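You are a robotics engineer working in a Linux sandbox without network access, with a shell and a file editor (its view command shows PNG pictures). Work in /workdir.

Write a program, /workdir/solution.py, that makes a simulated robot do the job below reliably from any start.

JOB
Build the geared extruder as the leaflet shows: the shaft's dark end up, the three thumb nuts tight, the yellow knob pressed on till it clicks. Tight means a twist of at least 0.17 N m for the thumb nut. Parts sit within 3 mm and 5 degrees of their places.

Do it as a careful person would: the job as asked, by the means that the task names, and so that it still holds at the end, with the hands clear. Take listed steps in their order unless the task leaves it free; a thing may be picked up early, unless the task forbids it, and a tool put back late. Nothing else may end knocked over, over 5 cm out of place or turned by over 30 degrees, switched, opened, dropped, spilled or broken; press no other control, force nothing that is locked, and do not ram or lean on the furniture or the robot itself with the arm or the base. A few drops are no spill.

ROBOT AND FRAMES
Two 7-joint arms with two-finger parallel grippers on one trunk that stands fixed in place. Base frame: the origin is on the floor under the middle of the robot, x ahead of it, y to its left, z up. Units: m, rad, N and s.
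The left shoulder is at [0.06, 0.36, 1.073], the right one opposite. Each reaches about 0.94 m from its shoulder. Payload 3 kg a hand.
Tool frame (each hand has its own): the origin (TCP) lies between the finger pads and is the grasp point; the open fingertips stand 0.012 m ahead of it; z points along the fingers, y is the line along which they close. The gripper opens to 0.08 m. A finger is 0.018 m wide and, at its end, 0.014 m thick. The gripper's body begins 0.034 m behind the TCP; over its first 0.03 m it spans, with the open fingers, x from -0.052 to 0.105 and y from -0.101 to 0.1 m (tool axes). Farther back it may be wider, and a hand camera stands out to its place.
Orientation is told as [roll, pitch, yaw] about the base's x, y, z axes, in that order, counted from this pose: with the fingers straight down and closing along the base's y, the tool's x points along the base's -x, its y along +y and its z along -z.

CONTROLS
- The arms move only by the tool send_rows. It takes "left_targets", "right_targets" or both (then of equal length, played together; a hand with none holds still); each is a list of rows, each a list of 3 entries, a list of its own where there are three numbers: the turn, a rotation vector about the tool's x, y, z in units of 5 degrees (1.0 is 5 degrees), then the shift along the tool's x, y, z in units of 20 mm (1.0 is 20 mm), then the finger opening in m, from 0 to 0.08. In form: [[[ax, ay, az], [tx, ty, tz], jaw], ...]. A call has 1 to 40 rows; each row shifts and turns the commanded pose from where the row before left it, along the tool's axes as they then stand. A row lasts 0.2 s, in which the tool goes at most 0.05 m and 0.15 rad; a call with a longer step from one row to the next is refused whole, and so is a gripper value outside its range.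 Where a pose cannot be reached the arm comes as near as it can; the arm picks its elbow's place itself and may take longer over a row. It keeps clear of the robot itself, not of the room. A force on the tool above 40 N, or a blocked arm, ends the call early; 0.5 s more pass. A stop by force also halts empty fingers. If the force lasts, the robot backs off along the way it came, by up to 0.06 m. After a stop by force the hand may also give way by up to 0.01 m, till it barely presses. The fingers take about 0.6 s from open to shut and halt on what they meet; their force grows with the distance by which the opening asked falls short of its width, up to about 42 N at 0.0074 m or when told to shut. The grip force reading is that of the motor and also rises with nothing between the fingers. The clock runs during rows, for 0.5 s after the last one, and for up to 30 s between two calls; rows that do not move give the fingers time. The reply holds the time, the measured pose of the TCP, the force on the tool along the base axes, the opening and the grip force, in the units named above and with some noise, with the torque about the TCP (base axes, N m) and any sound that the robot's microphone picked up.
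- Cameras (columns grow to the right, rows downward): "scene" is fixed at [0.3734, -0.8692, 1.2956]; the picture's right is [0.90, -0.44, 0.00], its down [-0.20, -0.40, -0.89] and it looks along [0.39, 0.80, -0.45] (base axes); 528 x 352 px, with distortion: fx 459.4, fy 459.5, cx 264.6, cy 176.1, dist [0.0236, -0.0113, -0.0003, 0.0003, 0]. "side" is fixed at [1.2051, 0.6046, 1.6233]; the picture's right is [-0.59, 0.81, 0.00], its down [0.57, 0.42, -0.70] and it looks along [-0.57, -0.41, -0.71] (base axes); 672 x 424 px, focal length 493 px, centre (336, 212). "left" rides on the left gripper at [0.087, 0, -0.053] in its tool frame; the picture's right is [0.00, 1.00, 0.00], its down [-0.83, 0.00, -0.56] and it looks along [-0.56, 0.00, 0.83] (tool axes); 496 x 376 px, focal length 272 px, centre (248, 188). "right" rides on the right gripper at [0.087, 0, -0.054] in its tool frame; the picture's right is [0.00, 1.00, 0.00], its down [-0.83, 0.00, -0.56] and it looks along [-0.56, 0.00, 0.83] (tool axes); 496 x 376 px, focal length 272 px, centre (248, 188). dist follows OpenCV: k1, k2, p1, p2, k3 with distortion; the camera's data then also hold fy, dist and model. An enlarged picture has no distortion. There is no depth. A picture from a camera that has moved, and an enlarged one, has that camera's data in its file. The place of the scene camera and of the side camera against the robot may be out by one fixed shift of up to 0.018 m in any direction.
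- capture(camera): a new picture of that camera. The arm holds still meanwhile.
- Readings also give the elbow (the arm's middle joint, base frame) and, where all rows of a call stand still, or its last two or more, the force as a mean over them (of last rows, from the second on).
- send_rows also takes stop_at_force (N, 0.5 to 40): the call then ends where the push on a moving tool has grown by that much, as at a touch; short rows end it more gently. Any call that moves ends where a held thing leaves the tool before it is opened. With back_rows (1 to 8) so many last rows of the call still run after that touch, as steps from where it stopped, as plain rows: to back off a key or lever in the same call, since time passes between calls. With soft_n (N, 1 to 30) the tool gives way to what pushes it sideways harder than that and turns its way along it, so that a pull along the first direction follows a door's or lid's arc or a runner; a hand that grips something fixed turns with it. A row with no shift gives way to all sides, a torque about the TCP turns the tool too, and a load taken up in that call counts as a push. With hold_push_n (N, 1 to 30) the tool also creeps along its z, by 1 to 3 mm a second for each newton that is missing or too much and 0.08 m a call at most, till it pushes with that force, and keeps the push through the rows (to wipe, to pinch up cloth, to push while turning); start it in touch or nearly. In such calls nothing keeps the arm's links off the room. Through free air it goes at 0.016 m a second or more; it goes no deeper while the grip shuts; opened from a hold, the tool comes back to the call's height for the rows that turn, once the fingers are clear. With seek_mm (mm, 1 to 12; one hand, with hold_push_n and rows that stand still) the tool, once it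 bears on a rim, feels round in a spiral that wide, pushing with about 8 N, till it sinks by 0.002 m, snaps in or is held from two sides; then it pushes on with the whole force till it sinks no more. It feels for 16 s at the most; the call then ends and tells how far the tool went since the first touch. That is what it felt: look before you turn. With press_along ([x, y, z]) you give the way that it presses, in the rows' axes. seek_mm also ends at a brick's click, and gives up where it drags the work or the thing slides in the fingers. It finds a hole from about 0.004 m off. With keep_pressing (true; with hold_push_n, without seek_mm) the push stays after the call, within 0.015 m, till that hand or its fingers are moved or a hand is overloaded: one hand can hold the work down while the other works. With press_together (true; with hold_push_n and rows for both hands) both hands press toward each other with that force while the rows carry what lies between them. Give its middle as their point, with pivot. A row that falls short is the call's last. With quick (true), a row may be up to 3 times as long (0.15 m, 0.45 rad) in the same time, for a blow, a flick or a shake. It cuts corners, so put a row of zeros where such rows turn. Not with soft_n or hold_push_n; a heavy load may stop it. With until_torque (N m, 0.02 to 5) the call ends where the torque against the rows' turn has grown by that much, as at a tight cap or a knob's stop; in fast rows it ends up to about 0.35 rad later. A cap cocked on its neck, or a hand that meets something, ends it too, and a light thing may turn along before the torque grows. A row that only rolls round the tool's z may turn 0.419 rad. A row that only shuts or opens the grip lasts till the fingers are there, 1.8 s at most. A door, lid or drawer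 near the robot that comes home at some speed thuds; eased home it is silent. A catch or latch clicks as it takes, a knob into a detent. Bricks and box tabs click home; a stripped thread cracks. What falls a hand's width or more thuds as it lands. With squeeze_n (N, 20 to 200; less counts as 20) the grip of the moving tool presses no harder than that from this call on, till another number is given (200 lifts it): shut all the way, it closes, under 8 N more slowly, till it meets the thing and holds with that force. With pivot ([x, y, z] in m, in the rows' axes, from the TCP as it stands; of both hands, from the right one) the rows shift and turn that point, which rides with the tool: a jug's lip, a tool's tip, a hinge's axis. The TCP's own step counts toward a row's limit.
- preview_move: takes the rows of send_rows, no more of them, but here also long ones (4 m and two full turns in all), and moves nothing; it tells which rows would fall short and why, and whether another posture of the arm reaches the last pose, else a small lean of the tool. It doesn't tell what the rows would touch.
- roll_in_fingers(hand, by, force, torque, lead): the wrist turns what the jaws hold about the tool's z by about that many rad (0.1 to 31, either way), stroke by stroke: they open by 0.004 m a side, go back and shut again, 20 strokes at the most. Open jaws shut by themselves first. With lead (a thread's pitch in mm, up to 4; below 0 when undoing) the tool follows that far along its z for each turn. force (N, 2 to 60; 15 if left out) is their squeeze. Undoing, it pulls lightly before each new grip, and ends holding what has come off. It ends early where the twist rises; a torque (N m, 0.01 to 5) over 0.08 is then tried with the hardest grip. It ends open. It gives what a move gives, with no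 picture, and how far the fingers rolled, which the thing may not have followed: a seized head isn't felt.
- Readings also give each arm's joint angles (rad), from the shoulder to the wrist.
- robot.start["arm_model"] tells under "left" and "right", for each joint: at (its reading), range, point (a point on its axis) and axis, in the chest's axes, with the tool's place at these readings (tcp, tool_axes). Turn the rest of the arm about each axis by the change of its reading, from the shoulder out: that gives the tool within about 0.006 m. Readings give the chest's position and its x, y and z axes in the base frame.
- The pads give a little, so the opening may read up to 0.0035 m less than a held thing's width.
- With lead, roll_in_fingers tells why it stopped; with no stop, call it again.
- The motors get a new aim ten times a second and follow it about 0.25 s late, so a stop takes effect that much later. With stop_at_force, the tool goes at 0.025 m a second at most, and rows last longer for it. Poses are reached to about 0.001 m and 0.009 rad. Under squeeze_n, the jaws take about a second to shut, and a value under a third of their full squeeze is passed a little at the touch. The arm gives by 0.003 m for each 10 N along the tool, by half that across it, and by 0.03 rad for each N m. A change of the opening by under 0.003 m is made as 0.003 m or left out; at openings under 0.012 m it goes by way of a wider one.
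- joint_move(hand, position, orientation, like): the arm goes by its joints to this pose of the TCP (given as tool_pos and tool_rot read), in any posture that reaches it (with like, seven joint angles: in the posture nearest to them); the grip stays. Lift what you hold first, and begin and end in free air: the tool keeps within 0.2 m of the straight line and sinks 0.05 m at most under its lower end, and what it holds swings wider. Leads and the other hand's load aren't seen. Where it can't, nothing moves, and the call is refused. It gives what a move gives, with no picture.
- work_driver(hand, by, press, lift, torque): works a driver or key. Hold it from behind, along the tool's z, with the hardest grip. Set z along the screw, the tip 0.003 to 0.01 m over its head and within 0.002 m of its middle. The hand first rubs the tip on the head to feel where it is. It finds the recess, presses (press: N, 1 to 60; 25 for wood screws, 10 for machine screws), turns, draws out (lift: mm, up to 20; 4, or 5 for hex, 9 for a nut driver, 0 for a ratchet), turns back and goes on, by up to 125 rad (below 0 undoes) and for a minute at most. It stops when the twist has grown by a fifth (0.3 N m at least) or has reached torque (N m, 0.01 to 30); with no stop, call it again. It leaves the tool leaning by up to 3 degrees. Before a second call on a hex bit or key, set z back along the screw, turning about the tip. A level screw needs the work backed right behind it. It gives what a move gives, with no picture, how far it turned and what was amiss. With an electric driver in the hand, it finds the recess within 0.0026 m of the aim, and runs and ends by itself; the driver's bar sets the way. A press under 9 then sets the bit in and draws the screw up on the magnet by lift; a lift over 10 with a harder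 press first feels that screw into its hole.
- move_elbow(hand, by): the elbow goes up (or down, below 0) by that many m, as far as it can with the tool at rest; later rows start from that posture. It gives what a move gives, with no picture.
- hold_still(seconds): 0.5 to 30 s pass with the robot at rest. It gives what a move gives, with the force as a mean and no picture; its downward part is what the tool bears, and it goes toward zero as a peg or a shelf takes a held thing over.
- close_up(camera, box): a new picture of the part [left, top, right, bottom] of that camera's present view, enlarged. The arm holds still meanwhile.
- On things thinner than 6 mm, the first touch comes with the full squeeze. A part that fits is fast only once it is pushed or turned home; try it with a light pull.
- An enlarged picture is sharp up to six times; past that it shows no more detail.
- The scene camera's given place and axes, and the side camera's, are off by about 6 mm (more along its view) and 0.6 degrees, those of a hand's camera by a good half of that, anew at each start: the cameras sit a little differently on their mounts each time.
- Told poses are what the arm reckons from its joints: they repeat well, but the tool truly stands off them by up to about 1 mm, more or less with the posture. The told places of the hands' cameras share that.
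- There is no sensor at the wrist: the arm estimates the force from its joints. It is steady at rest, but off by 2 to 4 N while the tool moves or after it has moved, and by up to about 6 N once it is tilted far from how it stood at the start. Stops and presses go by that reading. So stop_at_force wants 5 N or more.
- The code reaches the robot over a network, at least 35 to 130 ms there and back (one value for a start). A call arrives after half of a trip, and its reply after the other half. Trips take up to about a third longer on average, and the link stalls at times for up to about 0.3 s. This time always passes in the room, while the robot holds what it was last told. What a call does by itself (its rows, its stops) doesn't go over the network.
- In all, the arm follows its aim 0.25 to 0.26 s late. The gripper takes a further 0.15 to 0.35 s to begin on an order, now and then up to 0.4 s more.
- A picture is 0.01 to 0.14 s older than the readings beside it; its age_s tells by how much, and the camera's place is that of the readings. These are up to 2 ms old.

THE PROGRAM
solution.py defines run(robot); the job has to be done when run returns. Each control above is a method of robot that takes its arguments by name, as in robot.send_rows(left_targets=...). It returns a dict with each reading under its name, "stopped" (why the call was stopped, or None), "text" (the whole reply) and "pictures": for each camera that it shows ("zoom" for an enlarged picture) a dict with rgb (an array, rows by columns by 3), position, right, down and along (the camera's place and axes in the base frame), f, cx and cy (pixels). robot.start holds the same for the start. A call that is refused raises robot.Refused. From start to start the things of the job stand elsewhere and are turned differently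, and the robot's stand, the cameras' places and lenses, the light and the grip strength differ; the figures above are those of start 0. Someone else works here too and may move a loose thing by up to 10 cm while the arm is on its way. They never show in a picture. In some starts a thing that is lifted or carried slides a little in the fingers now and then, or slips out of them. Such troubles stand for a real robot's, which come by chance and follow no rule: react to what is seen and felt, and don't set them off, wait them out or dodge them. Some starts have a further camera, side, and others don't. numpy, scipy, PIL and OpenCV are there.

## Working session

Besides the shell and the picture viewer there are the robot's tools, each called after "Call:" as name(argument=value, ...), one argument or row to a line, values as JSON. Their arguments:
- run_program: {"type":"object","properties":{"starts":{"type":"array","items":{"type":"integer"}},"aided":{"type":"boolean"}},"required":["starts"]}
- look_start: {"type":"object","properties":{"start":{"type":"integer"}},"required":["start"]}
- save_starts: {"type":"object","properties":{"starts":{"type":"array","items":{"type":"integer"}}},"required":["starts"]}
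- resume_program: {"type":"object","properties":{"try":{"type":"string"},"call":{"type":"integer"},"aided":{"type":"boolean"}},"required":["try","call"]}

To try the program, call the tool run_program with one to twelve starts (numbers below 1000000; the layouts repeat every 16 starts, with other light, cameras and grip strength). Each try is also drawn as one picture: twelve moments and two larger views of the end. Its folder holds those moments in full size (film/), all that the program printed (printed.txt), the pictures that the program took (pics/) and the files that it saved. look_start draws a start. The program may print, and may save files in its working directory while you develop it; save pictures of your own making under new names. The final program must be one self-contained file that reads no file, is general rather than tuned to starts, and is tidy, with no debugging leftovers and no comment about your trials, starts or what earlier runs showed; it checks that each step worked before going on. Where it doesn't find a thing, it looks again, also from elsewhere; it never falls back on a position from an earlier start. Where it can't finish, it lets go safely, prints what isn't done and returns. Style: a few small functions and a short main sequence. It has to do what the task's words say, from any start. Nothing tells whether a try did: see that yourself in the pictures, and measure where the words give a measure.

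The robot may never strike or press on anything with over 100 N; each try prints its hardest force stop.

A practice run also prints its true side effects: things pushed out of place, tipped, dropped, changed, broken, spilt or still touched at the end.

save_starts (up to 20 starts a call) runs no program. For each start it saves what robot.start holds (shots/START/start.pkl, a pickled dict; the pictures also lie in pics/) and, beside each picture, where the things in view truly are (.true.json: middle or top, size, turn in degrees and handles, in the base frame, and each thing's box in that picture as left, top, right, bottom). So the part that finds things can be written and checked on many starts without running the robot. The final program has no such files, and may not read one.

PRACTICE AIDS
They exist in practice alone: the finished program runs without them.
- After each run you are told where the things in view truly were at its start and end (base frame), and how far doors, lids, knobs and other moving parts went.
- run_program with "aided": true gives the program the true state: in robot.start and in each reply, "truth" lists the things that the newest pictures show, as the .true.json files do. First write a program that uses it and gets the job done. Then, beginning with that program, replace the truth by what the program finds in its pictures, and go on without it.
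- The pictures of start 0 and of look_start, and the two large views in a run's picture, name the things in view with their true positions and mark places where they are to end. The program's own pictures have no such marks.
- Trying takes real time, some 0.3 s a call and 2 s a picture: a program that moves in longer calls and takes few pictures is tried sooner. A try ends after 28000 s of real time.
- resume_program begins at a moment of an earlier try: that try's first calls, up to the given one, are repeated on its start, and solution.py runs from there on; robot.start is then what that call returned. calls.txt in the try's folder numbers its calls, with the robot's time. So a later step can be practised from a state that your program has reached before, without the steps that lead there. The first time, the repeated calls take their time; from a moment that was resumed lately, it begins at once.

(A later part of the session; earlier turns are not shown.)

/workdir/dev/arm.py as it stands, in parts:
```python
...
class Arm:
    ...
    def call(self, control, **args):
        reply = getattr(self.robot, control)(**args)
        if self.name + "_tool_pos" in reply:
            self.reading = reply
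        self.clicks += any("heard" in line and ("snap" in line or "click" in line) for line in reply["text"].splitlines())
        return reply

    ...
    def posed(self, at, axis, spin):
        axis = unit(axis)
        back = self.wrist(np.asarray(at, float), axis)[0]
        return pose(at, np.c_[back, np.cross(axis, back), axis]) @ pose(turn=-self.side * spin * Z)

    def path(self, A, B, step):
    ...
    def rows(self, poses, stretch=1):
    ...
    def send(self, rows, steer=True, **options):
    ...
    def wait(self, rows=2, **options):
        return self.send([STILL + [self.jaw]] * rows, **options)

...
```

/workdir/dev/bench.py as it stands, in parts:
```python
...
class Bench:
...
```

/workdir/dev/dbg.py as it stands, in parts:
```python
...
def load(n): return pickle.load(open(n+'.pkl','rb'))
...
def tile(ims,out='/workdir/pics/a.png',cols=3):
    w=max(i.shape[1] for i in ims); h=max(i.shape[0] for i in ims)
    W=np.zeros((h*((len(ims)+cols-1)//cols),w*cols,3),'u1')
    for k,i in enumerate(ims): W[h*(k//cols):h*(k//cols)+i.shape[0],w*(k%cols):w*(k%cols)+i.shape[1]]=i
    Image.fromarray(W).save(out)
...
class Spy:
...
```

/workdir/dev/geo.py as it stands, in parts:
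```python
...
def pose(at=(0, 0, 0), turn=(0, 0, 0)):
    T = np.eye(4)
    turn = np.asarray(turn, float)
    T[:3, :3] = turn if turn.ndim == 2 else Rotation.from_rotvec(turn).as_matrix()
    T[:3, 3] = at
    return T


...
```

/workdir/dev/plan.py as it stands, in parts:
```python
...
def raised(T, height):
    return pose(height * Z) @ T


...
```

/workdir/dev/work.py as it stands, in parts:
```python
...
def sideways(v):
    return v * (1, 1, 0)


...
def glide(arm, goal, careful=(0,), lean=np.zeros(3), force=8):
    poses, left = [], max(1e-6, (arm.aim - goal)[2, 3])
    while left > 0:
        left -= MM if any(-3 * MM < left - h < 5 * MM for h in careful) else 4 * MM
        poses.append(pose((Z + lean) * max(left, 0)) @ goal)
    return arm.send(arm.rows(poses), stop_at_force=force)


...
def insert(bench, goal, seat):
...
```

```bash
cd /workdir/dev; ./lg 033_start64 | grep -v "in hand\|lean \[0. 0. 0.\]" | awk '/checkpoint 1 /{p=1} /checkpoint 8 /{p=0} !p || /The |seated|feel/' | head -120; grep -h " g[0-9]* c" ../runs/033_start64/log.txt ../runs/033_start74/log.txt | grep lifted | sed 's/.* w /w /' | cut -d' ' -f3 | tr '\n' ' '
```

```text
== checkpoint 0 call 145 t 232
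bearing direct left cost 7.5 g 4.9 tilt 0>0 lean 16>16 w22 tcp [4.1 0. 18. ] z -1.8 closing 98 call 145
 f028_bearing score 0.57 moved [0.77 -0.1 -0.48] tilt 0.5
 f030_bearing score 0.72 moved [-0.21 -0.2 0.46] tilt 0.3
 slid [0.8 -0.5 1. ] [-0.1 -0.1 0.1] F [0.2, 0.5, 0.5] w 0.0207 g29 c161
 feel [0.7 -0.6 0.5] [-0. -0.1 0.1] F [-4.8, 2.1, 7.7] w 0.0207 g29 c162
 feel [0.7 -0.5 0.5] [-0.1 -0.2 0. ] F [-3.2, -0.5, 6.4] w 0.0207 g29 c163
 feel [0.1 0.5 0.4] [-0. -0.3 -0.6] F [4.2, -2.2, 5.3] w 0.0207 g29 c164
 f032_bearing score 0.76 moved [0.83 0.64 5. ] tilt 1.3
 seated at [-0.65 0.83 5. ]
 push right cost 3.0 pitch -7 roll -1.5 stretch 0.712
 f034_bearing score 0.82 moved [0.13 -0.17 -0.05] tilt 1.7
 landed [0.6 0. 5.5] [-0.1 -0.1 -0.3] F [-5.1, -0.6, 5.1] w 0.0 g0 c177
 dragged [0.6 -0.1 5.5] [-0.1 -0.4 -0.3] F [-3.7, 0.7, 7.3] w 0.0 g1 c178
 pushed [1.5 -0.2 5. ] [-0.2 -0.3 -0.2] F [-3.9, -1.1, 4.3] w 0.0 g0 c179
 f036_bearing score 0.84 moved [0.72 0.36 4.42] tilt 3.6
 seated at [-0.37 0.72 4.42]
 push right cost 3.0 pitch -7 roll -1.5 stretch 0.713
 f038_bearing score 0.83 moved [0.04 0.03 0.11] tilt 4.3
 landed [1.6 0.3 4.4] [-0. 0.1 -0.1] F [-4.2, -1.8, 3.3] w 0.0 g0 c190
 dragged [1.2 0.3 4.3] [0.1 -0.2 -0.1] F [-0.7, -0.9, 6.3] w 0.0005 g1 c191
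 pushed [1.1 0.3 3.9] [-0. -0.4 -0.3] F [-2.4, 0.5, 0.0] w 0.0 g0 c192
 f040_bearing score 0.85 moved [0.26 0.41 3.87] tilt 5.5
 seated at [-0.42 0.26 3.86]
 push right cost 2.9 pitch -7 roll -1.5 stretch 0.712
 f042_bearing score 0.83 moved [0.1 0.05 -0.16] tilt 6.5
 landed [0.5 0. 4. ] [0.3 0.1 0.1] F [-4.6, -0.9, 3.7] w 0.0 g0 c203
 [call 204 stopped: stopped in row 15 (right hand): the force on the tool passed its limit at 42 N (the readings are from after the stop)]
 pushed [2.6 -0.2 0.4] [-0.2 -0.6 0. ] F [-4.5, -1.2, 3.7] w 0.0 g0 c204
 f044_bearing score 0.82 moved [0.41 -0.04 0.1 ] tilt 2.4
 seated at [0.04 0.41 0.1 ]
 seated at [-0.09 0.33 0.1 ]
 seated at [-0.02 0.46 0.28]
 seated at [-0.01 0.01 -0.05]
 feel [0.4 -0.5 1. ] [-0.1 -0.4 -0.1] F [-3.0, 1.3, 8.0] w 0.0122 g29 c289
 feel [0.4 -0.4 1. ] [-0.2 0.2 -0.3] F [-1.3, -1.4, 5.2] w 0.0122 g29 c290
 feel [-0.4 0.6 1. ] [0.1 -0.1 0.4] F [1.4, 0.0, 6.5] w 0.0122 g28 c291
 seated at [-0.57 0.17 0.1 ]
The nylon sleeve: stopped in row 10 (left hand): the held thing left the tool; the commanded pose is now the measured one.
The nylon sleeve: it is not where it was.
 seated at [-0.81 -0.4 0.12]
 seated at [-0.1 0.31 0.07]
 seated at [-0.36 -0.07 0.05]
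== checkpoint 8 call 490 t 796
bearing staging left cost 2.7 g 2.0 tilt 0>0 lean 0>0 w22 tcp [0. 0. 15.2] z -56.7 closing -165 call 490
 f096_bearing score 0.70 moved [0.4 -0.15 0.03] tilt 0.3
 set down [-0.1 -0.6 0.2] [0.1 0.1 0.1] F [-0.8, -0.2, -0.2] w 0.0207 g29 c501
bearing direct right cost 6.1 g 3.1 tilt 0>0 lean 8>8 w22 tcp [3.3 0. 16.3] z 26.1 closing 135 call 503
 f097_bearing score 0.65 moved [-0.19 0.23 -0.55] tilt 0.3
 f099_bridge score 0.75 moved [0.03 -0.22 0.06] tilt 0.2
 f100_bearing score 0.80 moved [-0.07 -0.22 0.09] tilt 0.2
 lean [-0.06 0.15 0. ] drop 7.7
 slid [0.6 -0.3 0.5] [0. -0.1 0.1] F [-1.9, -1.3, 5.8] w 0.0207 g28 c519
 f102_bearing score 0.75 moved [0.69 0.44 8.12] tilt 1.3
 seated at [-0.41 0.68 8.12]
 push right cost 4.5 pitch -4 roll -0.2 stretch 0.712
 f104_bearing score 0.75 moved [0.02 -0.21 0.06] tilt 1.4
 landed [0.7 -0.2 8.8] [-0. 0. 0.2] F [-1.6, 1.4, 1.8] w 0.0101 g0 c531
 dragged [0.5 0.2 8.6] [0. -0. 0.2] F [-2.4, 0.3, 7.7] w 0.0101 g0 c532
 pushed [1.6 0.5 1.3] [0.7 -1.1 0.2] F [-1.0, -0.1, 1.9] w 0.0101 g0 c533
 f106_bearing score 0.62 moved [-0.03 0.27 0.38] tilt 0.2
 seated at [-0.27 -0.04 0.38]
== checkpoint 9 call 538 t 898
cover direct right cost 3.4 g 1.5 tilt 0>0 lean 22>22 w18 tcp [-26.4 -0. 10.9] z 36.6 closing -90 call 538
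 f107_cover score 0.88 moved [0.25 -0.38 -0.16] tilt 0.1
 f109_cover score 0.83 moved [0.17 0.15 -0.21] tilt 0.1
 slid [-0.5 -1. 0.7] [0.1 -0. 0.2] F [-0.2, 1.9, 1.5] w 0.0175 g29 c553
 f110_base score 0.58 moved [-0.68 -0.91 0.49] tilt 0.3
 f111_cover score 0.78 moved [-0.21 -0.28 0.09] tilt 0.1
 seated at [0.29 -0.2 0.09]
== checkpoint 10 call 559 t 932
bearing direct left cost 7.6 g 4.9 tilt 0>0 lean 16>16 w22 tcp [4.1 0. 18. ] z 43.6 closing 180 call 559
 f112_bearing score 0.65 moved [0.64 -0.03 0.09] tilt 0.4
 [call 571 says: left hand out of reach, approached as far as the arm can: row 2 (row 2: joint 1 at its end (1 is at the shoulder); short by 0.032 m a
 f114_shaft score 0.73 moved [0.01 0.02 -0.03] tilt 0.7
 f115_bearing score 0.81 moved [0.03 -0.18 0.06] tilt 0.1
 lean [0.1 0.81 0. ] drop 4.0
 [call 574 says: left hand out of reach, approached as far as the arm can: row 2 (row 2: joint 1 at its end (1 is at the shoulder); short by 0.032 m a
 [call 575 says: left hand out of reach, approached as far as the arm can: row 1 (row 1: joint 1 at its end (1 is at the shoulder); short by 0.032 m a
 slid [0.6 63.8 30.7] [-0. 0.4 -0.6] F [-0.7, -0.5, 0.3] w 0.0205 g28 c575
 feel [-0.1 -0.3 -10.8] [-0. -0. -0.] F [-0.2, 0.6, 0.4] w 0.0205 g29 c576
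 slid [-0.1 0.2 0.1] [0. -0. -0.] F [-0.8, -0.4, 0.7] w 0.0205 g29 c577
 [call 578 says: left hand out of reach, approached as far as the arm can: row 1 (row 1: joint 1 at its end (1 is at the shoulder); short by 0.032 m a
 shoved [0.2 63.4 3.1] [-0. -0. -0.] F [0.5, -2.4, 0.2] w 0.0207 g29 c579
 [call 584 says: left hand out of reach, approached as far as the arm can: row 2 (row 2: joint 1 at its end (1 is at the shoulder); short by 0.029 m a
 f116_base score 0.58 moved [0.28 1.19 0.2 ] tilt 0.1
 f117_bearing score 0.36 moved [-0.69 -0.04 -0.28] tilt 0.9
 seated at [0.04 -0.68 -0.28]
== checkpoint 11 call 585 t 985
ALL DONE
03:23:21 163.771714035
g29 g29 g29 g29 g29 g29 g29 g29 g29 g29 g29 g29 g29 g29 g27 g27 g27 g26 g28 g27 g27 g27 
```

```bash
cd /workdir/dev; ./lg 033_start74 "checkpoint 6 " | head -70
```

```text
== checkpoint 6 call 312 t 573
long spacer direct right cost 1.4 g 0.8 tilt 0>0 lean 12>12 w14 tcp [-2.6 0. 32.6] z 0.0 closing -128 call 312
 f069_spacer score 0.64 moved [-0.21 0.35 0.02] tilt 0.1
 [call 322 says: heard: thud]
 [call 322 stopped: stopped in row 8 (right hand): the held thing left the tool]
The long spacer: stopped in row 8 (right hand): the held thing left the tool; the commanded pose is now the measured one.
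 v070_spacer score 0.08 like 0.00 weight -21 at [761.3 -161.8 756. ] tilt 90.0 low 9.0
 v072_spacer score 0.28 like 0.00 weight -7 at [702.4 -86.9 744.3] tilt 85.1 low -4.1
 v073_spacer score 0.33 like 0.00 weight -2 at [702.5 -24. 744.7] tilt 86.2 low -3.4
 v074_spacer score 0.52 like 0.00 weight 24 at [784.3 -219.8 754.7] tilt 94.0 low 6.5
 v075_spacer score 0.49 like 0.00 weight 20 at [784.4 -219.7 754.6] tilt 93.9 low 6.4
 v076_spacer score 0.25 like 0.00 weight -9 at [676.1 102.7 745.4] tilt 93.9 low -2.8
 v077_spacer score 0.18 like 0.00 weight -22 at [658.9 -325.8 768.6] tilt 80.3 low 18.9
 v078_spacer score 0.25 like 0.00 weight -10 at [709.7 -398.1 746.2] tilt 78.1 low -4.1
 v079_spacer score 0.25 like 0.00 weight -9 at [709.6 -398. 746.2] tilt 78.8 low -3.8
 v080_spacer score 0.24 like 0.00 weight -11 at [709.5 288.2 746.3] tilt 77.9 low -4.0
 v082_spacer score 0.51 like 0.00 weight 24 at [784. -219.6 755.3] tilt 93.8 low 7.1
 v083_spacer score 0.30 like 0.00 weight -6 at [702.6 -86.9 744. ] tilt 84.8 low -4.5
 v084_spacer score 0.35 like 0.00 weight -0 at [703.2 -31.2 743.9] tilt 92.2 low -3.8
 v085_spacer score 0.47 like 0.00 weight 18 at [783.8 -219.9 755. ] tilt 90.4 low 7.9
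 v086_spacer score 0.25 like 0.00 weight -11 at [709.3 288. 745.7] tilt 79.6 low -4.2
 v087_spacer score 0.30 like 0.00 weight -4 at [919.4 -121.6 757.9] tilt 91.2 low 10.6
 v088_spacer score 0.26 like 0.00 weight -8 at [709.3 -398. 746.2] tilt 79.4 low -3.7
 v089_spacer score 0.16 like 0.00 weight -16 at [610.4 187.5 746. ] tilt 79.5 low -3.8
The long spacer: it is not in sight.
 v091_spacer score 0.35 like 0.00 weight 0 at [695.8 -53. 752.6] tilt 89.7 low 5.5
 v092_spacer score 0.30 like 0.00 weight -5 at [702.1 -86.6 744.7] tilt 93.6 low -3.4
 v093_spacer score 0.50 like 0.00 weight 22 at [784.3 -219.8 754.6] tilt 93.6 low 6.5
 v094_spacer score 0.51 like 0.00 weight 22 at [784.5 -219.7 754.1] tilt 94.7 low 5.6
 v095_spacer score 0.17 like 0.00 weight -13 at [928. -299. 751.3] tilt 85.8 low 3.1
 v096_spacer score 0.18 like 0.00 weight -21 at [673. 197.6 756. ] tilt 0.7 low -0.7
 v097_spacer score 0.25 like 0.00 weight -11 at [708.9 287.9 746.1] tilt 80.7 low -3.5
 v098_spacer score 0.02 like 0.00 weight -33 at [661.3 -325.2 792.9] tilt 72.8 low 41.3
 v100_spacer score 0.33 like 0.00 weight -3 at [702.1 -23.9 745.3] tilt 86.2 low -2.7
 v101_spacer score 0.50 like 0.00 weight 22 at [784.1 -219.6 754.4] tilt 94.5 low 6.0
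 v102_spacer score 0.50 like 0.00 weight 21 at [784.4 -219.6 754. ] tilt 94.5 low 5.6
 v103_spacer score 0.29 like 0.00 weight -5 at [702.4 -86.9 744.2] tilt 84.7 low -4.2
 v104_spacer score 0.29 like 0.00 weight -6 at [657.8 -126.7 793.7] tilt 46.9 low 37.2
 v105_spacer score 0.17 like 0.00 weight -23 at [658.8 -326. 767.7] tilt 99.0 low 18.0
 v106_spacer score 0.14 like 0.00 weight -20 at [665.9 195.2 749.3] tilt 90.7 low 2.1
 v107_spacer score 0.28 like 0.00 weight -7 at [706.6 -397.6 747.9] tilt 84.6 low -0.6
The long spacer: it is not in sight.
FAILED Traceback (most recent call last):
 File "/workdir/dev/dbg.py", line 125, in drive
 W.mount(b,W.STEPS[k],tries); checkpoint(b,robot,k+1); print('wall',time.strftime('%X'))
 ~~~~~~~^^^^^^^^^^^^^^^^^^^^
 File "/workdir/dev/work.py", line 497, in mount
 raise Trouble("the %s could not be mounted" % seat.kind.name)
bench.Trouble: the long spacer could not be mounted

03:24:10 323.98705702
```

```bash
cd /workdir/runs; grep -h "f0\(32\|34\|36\|38\|40\|42\|44\)_bear\|f10[246]_bear" 033_start64/log.txt | cut -c1-140; echo; grep -h "f0\(80\|82\|84\|86\|88\|99\)_bear\|f10[1357]_bear" 033_start67/log.txt | cut -c1-140; grep "call 571" 033_start64/log.txt; python3 - <<'E'
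import pickle,numpy as np
np.set_printoptions(precision=2,suppress=True,linewidth=170)
s=pickle.load(open('/workdir/shots/0/start.pkl','rb'))
print(s['arm_model']['left']['range'],s['arm_model']['right']['range'])
for k in range(12):
    c=pickle.load(open('033_start64/ck_%d.pkl'%k,'rb'))['last']; print(k,np.array(c['left_joint angles']),np.array(c['left_elbow']),np.array(c['right_joint angles']))
E
```

```text
    f032_bearing score 0.76 moved [0.83 0.64 5.  ] turned [ 1.1 -0.7 -0.1] at [795.9 -13.5 797.2] tilt 1.3
    f034_bearing score 0.82 moved [ 0.13 -0.17 -0.05] turned [-0.5 -0.9 -0.1] at [795.7 -13.8 796. ] tilt 1.7
    f036_bearing score 0.84 moved [0.72 0.36 4.42] turned [ 2.1 -2.8 -0.1] at [795.9 -13.9 795.5] tilt 3.6
    f038_bearing score 0.83 moved [0.04 0.03 0.11] turned [ 0.3 -0.6 -0.1] at [795.7 -14.1 796. ] tilt 4.3
    f040_bearing score 0.85 moved [0.26 0.41 3.87] turned [ 4.8 -2.6 -0.8] at [795.2 -14.3 795.6] tilt 5.5
    f042_bearing score 0.83 moved [ 0.1   0.05 -0.16] turned [ 0.7 -0.7 -0.1] at [795.6 -14.  795. ] tilt 6.5
    f044_bearing score 0.82 moved [ 0.41 -0.04  0.1 ] turned [ 0.2 -2.4  0.2] at [795.  -15.  791.9] tilt 2.4
    f102_bearing score 0.75 moved [0.69 0.44 8.12] turned [1.1 0.8 0.2] at [795.3 -33.5 824.4] tilt 1.3
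    f104_bearing score 0.75 moved [ 0.02 -0.21  0.06] turned [ 0.2 -0.2 -0.1] at [795.4 -33.8 823.8] tilt 1.4
    f106_bearing score 0.62 moved [-0.03  0.27  0.38] turned [ 0.3 -0.1 -0.8] at [794.7 -33.8 816.3] tilt 0.2

    f080_bearing score 0.59 moved [ 0.23 -0.62  7.75] turned [ 2.5 -1.  -1.2] at [794.3  63.8 824. ] tilt 2.9
    f082_bearing score 0.66 moved [0.02 0.08 0.23] turned [-0.3 -1.  -0.1] at [794.3  63.9 824.4] tilt 3.0
    f084_bearing score 0.62 moved [-0.14 -0.3   4.79] turned [4.6 4.3 1.6] at [793.6  63.9 821.4] tilt 6.2
    f086_bearing score 0.61 moved [ 0.12  0.03 -0.25] turned [0.7 0.  0. ] at [794.   64.1 821. ] tilt 6.9
    f088_bearing score 0.67 moved [ 0.03 -0.37  0.53] turned [ 0.9 -0.5 -1.1] at [794.2  64.1 816.9] tilt 1.1
    f099_bearing score 0.63 moved [ 0.23 -0.45  5.12] turned [-1.   2.2  0.3] at [793.9  84.7 842.4] tilt 2.2
    f101_bearing score 0.61 moved [ 0.19  0.03 -0.51] turned [0.2 0.3 0.2] at [793.7  85.  842.7] tilt 2.5
    f103_bearing score 0.63 moved [ 1.01 -0.43  3.55] turned [-1.5 -1.2  1.4] at [794.4  84.9 842. ] tilt 2.0
    f105_bearing score 0.57 moved [ 0.01 -0.22  0.15] turned [-0.5  0.1  0.3] at [794.8  84.3 841.5] tilt 2.3
    f107_bearing score 0.69 moved [ 0.38 -0.36 -0.51] turned [-1.1 -0.7  0.2] at [794.   85.1 838.1] tilt 1.4
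    [call 571 says: left hand out of reach, approached as far as the arm can: row 2 (row 2: joint 1 at its end (1 is at the shoulder); short by 0.032 m and 0.0 rad)]
[[-2.86234, 2.86234], [-1.72788, 1.72788], [-2.86234, 2.86234], [0.10472, 3.03687], [-2.86234, 2.86234], [-0.57596, 3.12414], [-3.64774, 2.07694]] [[-2.86234, 2.86234], [-1.72788, 1.72788], [-2.86234, 2.86234], [0.10472, 3.03687], [-2.86234, 2.86234], [-0.57596, 3.12414], [-3.64774, 2.07694]]
0 [ 0.14 -0.24 -0.34  2.47 -0.1   0.9   0.04] [0.06 0.39 1.4 ] [-0.18  0.58  0.68  1.79 -0.34  1.04  0.63]
1 [ 0.03 -0.24 -0.23  2.47 -0.07  0.91 -1.09] [0.06 0.38 1.4 ] [ 0.17  1.13  0.52  0.85 -0.42  1.14 -0.88]
2 [ 0.53  1.04 -0.12  0.95  0.17  0.96 -0.27] [0.34 0.21 1.16] [-0.74 -0.26  0.53  2.46  0.16  0.92 -1.18]
3 [ 0.36  1.14  0.26  0.77 -0.29  1.13 -2.81] [0.35 0.23 1.13] [-0.73 -0.26  0.52  2.46  0.16  0.92 -1.18]
4 [ 0.45  1.02 -0.07  0.96  0.17  1.04 -0.66] [0.34 0.23 1.17] [-0.73 -0.26  0.52  2.46  0.16  0.92 -1.18]
5 [ 0.61  1.07 -0.26  0.91  0.19  1.    0.29] [0.33 0.19 1.16] [-0.73 -0.26  0.52  2.46  0.16  0.92 -1.17]
6 [ 0.62  1.09 -0.32  0.88  0.35  1.05 -0.32] [0.33 0.2  1.15] [-0.51 -0.24  0.31  2.47  0.09  0.9   0.26]
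7 [ 0.54 -0.3  -0.73  2.45 -0.25  0.94 -0.02] [0.06 0.43 1.39] [ 0.35  1.02  0.22  1.06 -0.03  0.72 -0.46]
8 [ 1.83  0.47 -2.07  2.44  0.49  1.01  0.95] [0.1  0.24 1.37] [ 0.15  1.06  0.41  0.96 -0.18  1.09 -1.15]
9 [ 1.08 -0.65 -1.19  2.42 -0.69  1.11  1.08] [0.05 0.54 1.34] [ 0.35  1.07  0.17  0.86 -0.22  1.18  1.17]
10 [ 1.07 -0.65 -1.19  2.42 -0.68  1.1   1.07] [0.05 0.54 1.34] [-0.01  1.15  0.73  0.98 -0.35  1.03 -1.09]
11 [ 2.86 -1.56 -1.56  1.2  -1.79  1.41  0.91] [0.39 0.37 1.08] [-1.01 -0.32  0.79  2.46  0.28  0.94 -1.59]
```

```bash
cd /workdir/runs; python3 - <<'E'
import sys; sys.path.insert(0,'/workdir/dev')
from dbg import *
ims=[np.array(Image.open(f)) for f in ('033_start74/v074_spacer.jpg','033_start74/v093_spacer.jpg')]
c=pickle.load(open('033_start74/v074_spacer.pkl','rb'))
raw=[cv2.resize(np.ascontiguousarray(np.clip(v['rgb']*1.3,0,255).astype('u1')[::-1,::-1]),None,fx=.66,fy=.66) for v in c['views']]
tile([np.hstack(raw),ims[0],cv2.resize(np.array(Image.open('033_start64/f117_bearing.jpg')),None,fx=1,fy=1)],cols=1)
E
```

```text
(no output)
```

View /workdir/pics/a.png

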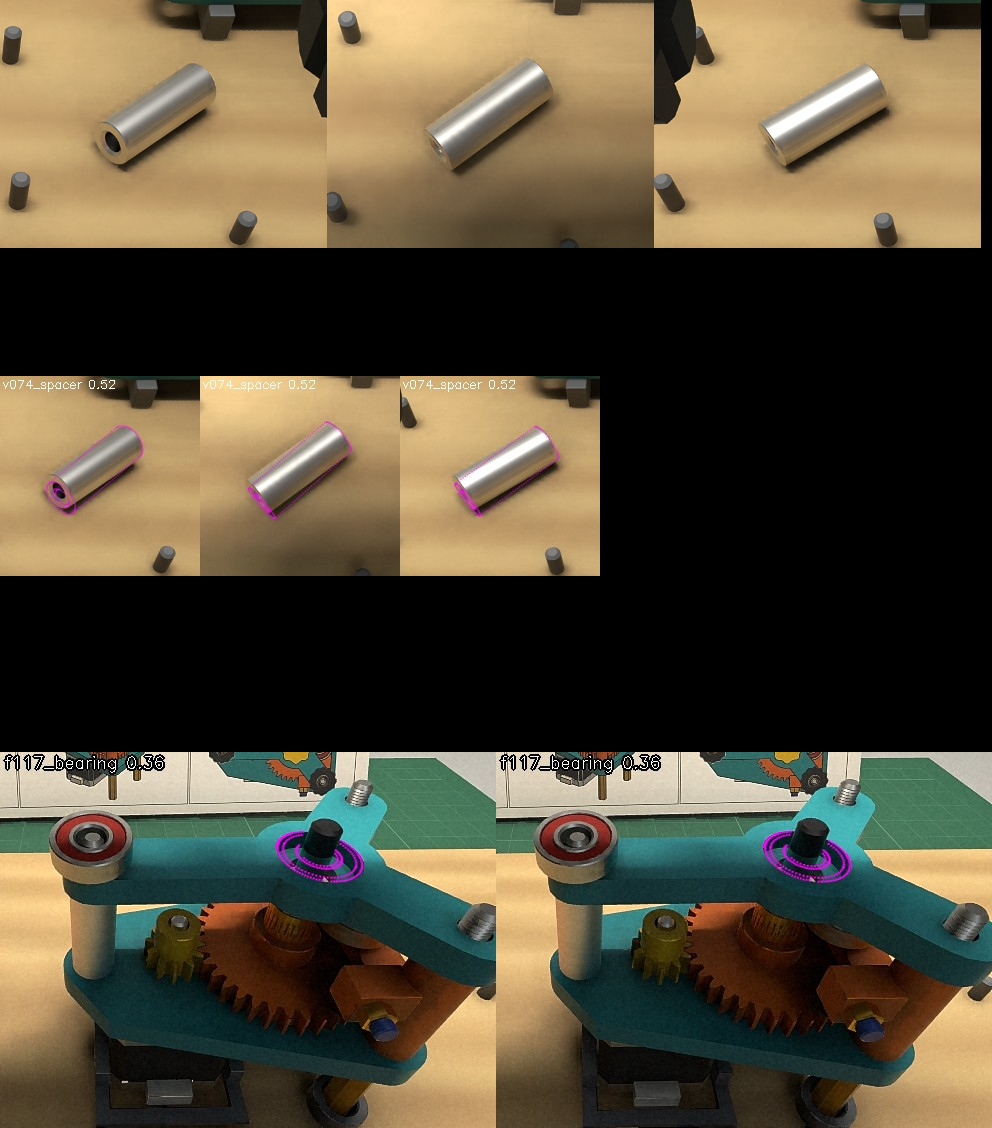

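```bash
cd /workdir; cat > solution.py <<'E'
import sys; sys.path.insert(0,'/workdir/dev')
from dbg import *
from work import *
np.set_printoptions(precision=2,suppress=True,linewidth=190)
def run(robot):
    robot=Spy(robot); b=Bench(robot); L,R=b.arms
    q=lambda a:np.array(a.reading[a.name+'_joint angles'])
    for a in b.arms:
        b.fly(a,a.posed([.62,.55*a.side,1.02],-Z,0)); print('park',q(a))
    sys.stdout=open('log.txt','w',buffering=1)
    arm=R
    for spin in (0,-1.5):
        goal=arm.posed([.795,-.015,.89],[.11,.05,-1],spin)
        e=lambda T:(arm.tool-T)[:3,3]*1e3
        for rep in range(2):
            b.fly(arm,raised(goal,.06)); glide(arm,raised(goal,.006)); E=[e(raised(goal,.006))]
            for k in range(3): arm.wait(2); E.append(e(raised(goal,.006)))
            print('still',*E)
            E=[]
            for k in range(5,-1,-1):
                T=raised(goal,k*MM); arm.send(arm.rows([T]),steer=False); E.append(e(T))
            print('down ',*E)
            E=[]
            for k in range(5):
                arm.aim=arm.tool; arm.send(arm.rows([goal]),steer=False); E.append(e(goal))
            print('servo',*E)
            E=[]
            for k in range(5):
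                arm.aim=arm.tool; T=raised(goal,-k*MM); arm.send(arm.rows([T]),steer=False,stop_at_force=8); E.append(e(T))
            print('sv+dn',*E)
    b.fly(arm,arm.posed([.62,-.55,1.02],-Z,0)); print(q(arm))
    r=arm.call('move_elbow',hand='right',by=-.15); print(q(arm))
    r=arm.call('joint_move',hand='right',position=arm.reading['right_tool_pos'],orientation=arm.reading['right_tool_rot'],like=[0,.3,0,1.9,0,1,float(q(arm)[6])]); print(q(arm),r['text'][-300:])
E
```

```text
(no output)
```

Call:
run_program(
  starts=[64],
)

```text
start 64: the program ran to its end; ended at 101 s after 89 calls; force stops 0; side effects: none; picture: runs/034_start64/film.png
truly, at the start (base frame, m): sealed bearing middle [0.745, 0.125, 0.758], turned -90.0 degrees; sealed bearing middle [0.745, 0.185, 0.758], turned -90.0 degrees; sealed bearing middle [0.745, 0.245, 0.758], turned -90.0 degrees; drive shaft middle [0.745, 0.305, 0.78], turned -90.0 degrees; large gear middle [0.815, 0.242, 0.76], turned -76.0 degrees; pinion middle [0.707, 0.194, 0.758], turned 47.0 degrees; brass drive roller middle [0.804, 0.343, 0.754], turned 28.0 degrees; nylon sleeve middle [0.855, 0.295, 0.759], turned -90.0 degrees; idler bridge middle [0.811, 0.099, 0.767], turned 77.0 degrees; long spacer middle [0.728, -0.172, 0.767], turned -161.0 degrees; bearing cover middle [0.835, -0.224, 0.763], turned -90.0 degrees; thumb nut middle [0.679, -0.359, 0.747], turned -39.0 degrees; thumb nut middle [0.815, -0.346, 0.756], turned 158.0 degrees; thumb nut middle [0.934, -0.41, 0.747], turned -14.0 degrees; feed knob middle [0.681, -0.118, 0.751], turned 52.0 degrees; extruder base middle [0.795, 0.004, 0.8], turned -90.0 degrees
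truly, at the end (base frame, m): sealed bearing middle [0.745, 0.125, 0.758], turned -90.0 degrees; sealed bearing middle [0.745, 0.185, 0.758], turned -90.0 degrees; sealed bearing middle [0.745, 0.245, 0.758], turned -90.0 degrees; drive shaft middle [0.745, 0.305, 0.78], turned -90.0 degrees; large gear middle [0.815, 0.242, 0.76], turned -76.0 degrees; pinion middle [0.707, 0.194, 0.758], turned 47.0 degrees; brass drive roller middle [0.804, 0.343, 0.754], turned 28.0 degrees; nylon sleeve middle [0.855, 0.295, 0.759], turned -90.0 degrees; idler bridge middle [0.811, 0.099, 0.767], turned 77.0 degrees; long spacer middle [0.728, -0.172, 0.767], turned -161.0 degrees; bearing cover middle [0.835, -0.224, 0.763], turned -90.0 degrees; thumb nut middle [0.679, -0.359, 0.747], turned -39.0 degrees; thumb nut middle [0.815, -0.346, 0.756], turned 158.0 degrees; thumb nut middle [0.934, -0.41, 0.747], turned -14.0 degrees; feed knob middle [0.681, -0.118, 0.751], turned 52.0 degrees
park [-0.2   0.18 -0.14  1.97  0.02  0.99 -0.02]
park [-0.12  0.18 -0.22  1.98  0.05  0.98 -0.04]
```

```bash
cd /workdir; cat runs/034_start64/log.txt
```

```text
still [ 0.1 -0.1 -0.8] [ 0.1 -0.1 -0.6] [ 0.1 -0.1 -0.6] [ 0.1 -0.1 -0.6]
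down  [ 0.1 -0.1  0.4] [0.3 0.  0.1] [ 0.3 -0.1  0.4] [ 0.2 -0.1  0.2] [0.3 0.1 0. ] [ 0.2 -0.1  0.3]
servo [ 0.  -0.2  0. ] [ 0.  -0.4  0. ] [-0.8  0.4  0. ] [ 0.9  0.2 -0.3] [ 0.  -0.2 -0.5]
sv+dn [-0.1  0.1  0.5] [ 0.  -0.1  0.1] [-0.1  0.3  0.2] [-0.2  0.1 -0.2] [ 0.3 -0.3  0.2]
still [-0.2  0.2 -0.3] [-0.2  0.2 -0.1] [-0.2  0.2 -0.2] [-0.2  0.2 -0.1]
down  [-0.3  0.4 -0.4] [-0.6  0.2 -0.3] [-0.4  0.  -0.4] [-0.3  0.  -0.4] [-0.6  0.  -0.5] [-0.6  0.1 -0.6]
servo [ 0.2 -0.6  0.2] [0.2 0.8 0.1] [ 0.  -0.8  0.2] [ 0.4  0.6 -0.6] [-0.5 -0.4  0.4]
sv+dn [0.3 0.2 0.5] [ 0.2  0.1 -0.7] [ 0.3 -0.1  0.3] [-0.1 -0.2 -0.3] [-0.2  0.1  0.8]
still [-0.3  0.5 -0.7] [-0.3  0.5 -0.5] [-0.3  0.6 -0.5] [-0.3  0.5 -0.5]
down  [-0.3  0.5  0.5] [-0.3  0.3  0.1] [-0.3  0.5  0. ] [-0.4  0.4 -0.3] [-0.1  0.5 -0.2] [-0.4  0.5 -0.3]
servo [0.  0.4 0.4] [-0.3 -0.1  0.1] [ 0.3 -0.7  0. ] [ 0.1  0.4 -0.4] [-0.4  0.  -0.1]
sv+dn [ 0.4 -0.5  0.5] [-0.4  0.7  0. ] [0.7 0.  0. ] [-0.5  0.8 -0.1] [-0.2 -0.9 -0.9]
still [-0.2 -0.5 -0.2] [-0.2 -0.5 -0.1] [-0.2 -0.4 -0.1] [-0.2 -0.5 -0.1]
down  [-0.2 -0.5 -0.3] [-0.3 -0.6 -0.3] [-0.3 -0.5 -0.3] [-0.2 -0.4 -0.5] [-0.4 -0.4 -0.7] [-0.4 -0.4 -0.6]
servo [0.3 0.3 0. ] [-0.2 -0.7  0.7] [ 0.4  0.4 -0.6] [-0.2 -0.5  0.7] [-0.1  0.6 -1.4]
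sv+dn [ 0.1 -0.4  0.9] [ 0.1 -0.1 -0.3] [-0.3  0.3 -0.3] [-0.3  0.3  0.7] [ 0.6 -0.4 -0.5]
[-0.19  0.18 -0.14  1.97  0.03  1.   -0.02]
[ 0.89  1.12 -1.65  1.88  1.11  1.51 -0.67]
[ 0.19  0.21 -0.54  1.97  0.12  1.   -0.09] ight_wrist_torque: [-0.02, 0.05, -0.05]
right_width: 0.08
right_grasp_force: 0.1
right_joint angles: [0.19, 0.211, -0.543, 1.965, 0.124, 1.005, -0.087]
right_elbow: [0.201, -0.3761, 1.367]
chest position: [-0.0001, 0.0001, 1.073]
chest axes: [[1.0, 0.0, 0.0001], [0.0, 1.0, 0.0], [-0.0001, 0.0, 1.0]]
```

```bash
cd /workdir; cat > solution.py <<'E'
import sys; sys.path.insert(0,'/workdir/dev')
from dbg import *
from work import *
np.set_printoptions(precision=1,suppress=True,linewidth=250)
def run(robot):
    robot=Spy(robot); b=Bench(robot); L,R=b.arms
    sys.stdout=open('log.txt','w',buffering=1)
    arm=R; goal=arm.posed([.795,-.015,.89],[.11,.05,-1],-.7)
    e=lambda T:(arm.tool-T)[:3,3]*1e3
    b.fly(arm,raised(goal,.06)); glide(arm,goal)
    for ax,name in ((X,'x'),(Y,'y')):
        for st in (.15,.4):
            P=[]; T=arm.aim; T0=T
            for s in [1]*5+[-1]*8+[1]*3:
                T=pose(ax*s*st*MM)@T; arm.send(arm.rows([T]),steer=False); P.append(e(T))
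            print(name,st); print(np.array(P).T)
    for gain in (.5,.3):
      for rep in range(3):
        b.fly(arm,pose([.01*rep,.02,.06])@goal); glide(arm,raised(goal,.008)); P=[e(raised(goal,.008))]
        for k in range(7,1,-1):
            T=raised(goal,k*MM); arm.aim=pose(gain*sideways((arm.tool-T)[:3,3]))@raised(T,MM); arm.send(arm.rows([T]),steer=False,stop_at_force=8); P.append(e(T))
        print('gain',gain); print(np.array(P).T[:2])
E
```

```text
(no output)
```

Call:
run_program(
  starts=[64],
)

```text
start 64: the program ran to its end; ended at 117 s after 114 calls; force stops 0; side effects: none; picture: runs/035_start64/film.png
truly, at the start (base frame, m): sealed bearing middle [0.745, 0.125, 0.758], turned -90.0 degrees; sealed bearing middle [0.745, 0.185, 0.758], turned -90.0 degrees; sealed bearing middle [0.745, 0.245, 0.758], turned -90.0 degrees; drive shaft middle [0.745, 0.305, 0.78], turned -90.0 degrees; large gear middle [0.815, 0.242, 0.76], turned -76.0 degrees; pinion middle [0.707, 0.194, 0.758], turned 47.0 degrees; brass drive roller middle [0.804, 0.343, 0.754], turned 28.0 degrees; nylon sleeve middle [0.855, 0.295, 0.759], turned -90.0 degrees; idler bridge middle [0.811, 0.099, 0.767], turned 77.0 degrees; long spacer middle [0.728, -0.172, 0.767], turned -161.0 degrees; bearing cover middle [0.835, -0.224, 0.763], turned -90.0 degrees; thumb nut middle [0.679, -0.359, 0.747], turned -39.0 degrees; thumb nut middle [0.815, -0.346, 0.756], turned 158.0 degrees; thumb nut middle [0.934, -0.41, 0.747], turned -14.0 degrees; feed knob middle [0.681, -0.118, 0.751], turned 52.0 degrees; extruder base middle [0.795, 0.004, 0.8], turned -90.0 degrees
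truly, at the end (base frame, m): sealed bearing middle [0.745, 0.125, 0.758], turned -90.0 degrees; sealed bearing middle [0.745, 0.185, 0.758], turned -90.0 degrees; sealed bearing middle [0.745, 0.245, 0.758], turned -90.0 degrees; drive shaft middle [0.745, 0.305, 0.78], turned -90.0 degrees; large gear middle [0.815, 0.242, 0.76], turned -76.0 degrees; pinion middle [0.707, 0.194, 0.758], turned 47.0 degrees; brass drive roller middle [0.804, 0.343, 0.754], turned 28.0 degrees; nylon sleeve middle [0.855, 0.295, 0.759], turned -90.0 degrees; idler bridge middle [0.811, 0.099, 0.767], turned 77.0 degrees; long spacer middle [0.728, -0.172, 0.767], turned -161.0 degrees; bearing cover middle [0.835, -0.224, 0.763], turned -90.0 degrees; thumb nut middle [0.679, -0.359, 0.747], turned -39.0 degrees; thumb nut middle [0.815, -0.346, 0.756], turned 158.0 degrees; thumb nut middle [0.934, -0.41, 0.747], turned -14.0 degrees; feed knob middle [0.681, -0.118, 0.751], turned 52.0 degrees; extruder base middle [0.795, 0.004, 0.8], turned -90.0 degrees
```

```bash
cd /workdir; cat runs/035_start64/log.txt
```

```text
x 0.15
[[-0.3 -0.5 -0.6 -0.3 -0.3 -0.2 -0.1  0.1 -0.2 -0.2  0.1  0.2  0.4  0.2  0.1 -0.1]
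 [-0.4 -0.4 -0.4  0.4  0.4  0.4  0.4  0.4 -0.2 -0.2 -0.2 -0.2 -0.2 -0.2 -0.2 -0.2]
 [-0.2 -0.1 -0.1 -0.5 -0.4 -0.4 -0.4 -0.4 -0.1 -0.3 -0.3 -0.3 -0.3 -0.3 -0.3 -0.3]]
x 0.4
[[-0.5  0.  -0.1 -0.5  0.1  0.4  0.8 -0.1  0.4 -0.6 -0.3  0.1  0.5  0.1 -0.3 -0.7]
 [-0.2  0.2 -0.4 -0.4 -0.2 -0.3 -0.3 -0.3 -0.2 -0.1 -0.2 -0.2 -0.2 -0.2 -0.2 -0.2]
 [-0.3 -0.3 -0.4 -0.3  0.2  0.1  0.1 -0.5 -0.3 -0.3 -0.5 -0.5 -0.5 -0.5 -0.5 -0.5]]
y 0.15
[[-0.7 -0.7 -0.7 -0.7  0.2  0.2  0.2  0.2  0.2 -0.6 -0.7  0.   0.   0.   0.   0. ]
 [-0.3 -0.5 -0.6 -0.8 -0.4 -0.3 -0.1  0.   0.2  0.   0.2 -0.6 -0.3 -0.5 -0.6 -0.8]
 [-0.5 -0.5 -0.5 -0.5 -0.4 -0.2 -0.3 -0.3 -0.3 -0.3 -0.5 -0.4 -0.4 -0.4 -0.4 -0.4]]
y 0.4
[[ 0.1  0.1  0.1  0.   0.   0.  -0.5  0.   0.   0.   0.   0.   0.   0.   0.   0. ]
 [ 0.2 -0.2 -0.6  0.2 -0.2  0.2 -0.1 -0.4  0.   0.4 -0.6 -0.2  0.2 -0.2 -0.6 -1. ]
 [-0.5 -0.4 -0.4 -0.4 -0.5 -0.4 -0.3 -0.1 -0.1 -0.  -0.2 -0.3 -0.3 -0.3 -0.3 -0.3]]
gain 0.5
[[ 0.1 -0.6  0.   0.3  0.2 -0.3 -0.1]
 [-1.  -0.1 -0.2 -0.2 -0.3  0.3 -0.2]]
gain 0.5
[[ 2.4  1.   0.   0.1  0.   0.1  0. ]
 [ 0.6  0.7 -0.1 -0.1 -0.2 -0.2 -0.2]]
    [call 83 says: right hand out of reach, approached as far as the arm can: row 4 (row 4: the arm is stretched; short by 0.021 m and 0.0 rad)]
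gain 0.5
[[-0.8 -0.2  0.5  0.  -0.1 -0.3 -0.2]
 [-0.5  0.2 -0.7  0.   0.2 -0.1 -0.2]]
gain 0.3
[[ 0.4 -0.4 -0.4  0.2 -0.1  0.1  0. ]
 [-0.6  0.3  0.   0.   0.  -0.1  0.1]]
gain 0.3
[[ 1.8  1.3  1.3  1.   0.7  0.   0.1]
 [ 0.7  0.2  0.5  0.2  0.3 -0.2  0.2]]
    [call 107 says: right hand out of reach, approached as far as the arm can: row 4 (row 4: the arm is stretched; short by 0.021 m and 0.0 rad)]
gain 0.3
[[ 0.1  0.   0.1 -0.1 -0.1  0.  -0.1]
 [ 0.  -0.2  0.  -0.2  0.   0.1 -0.2]]
```

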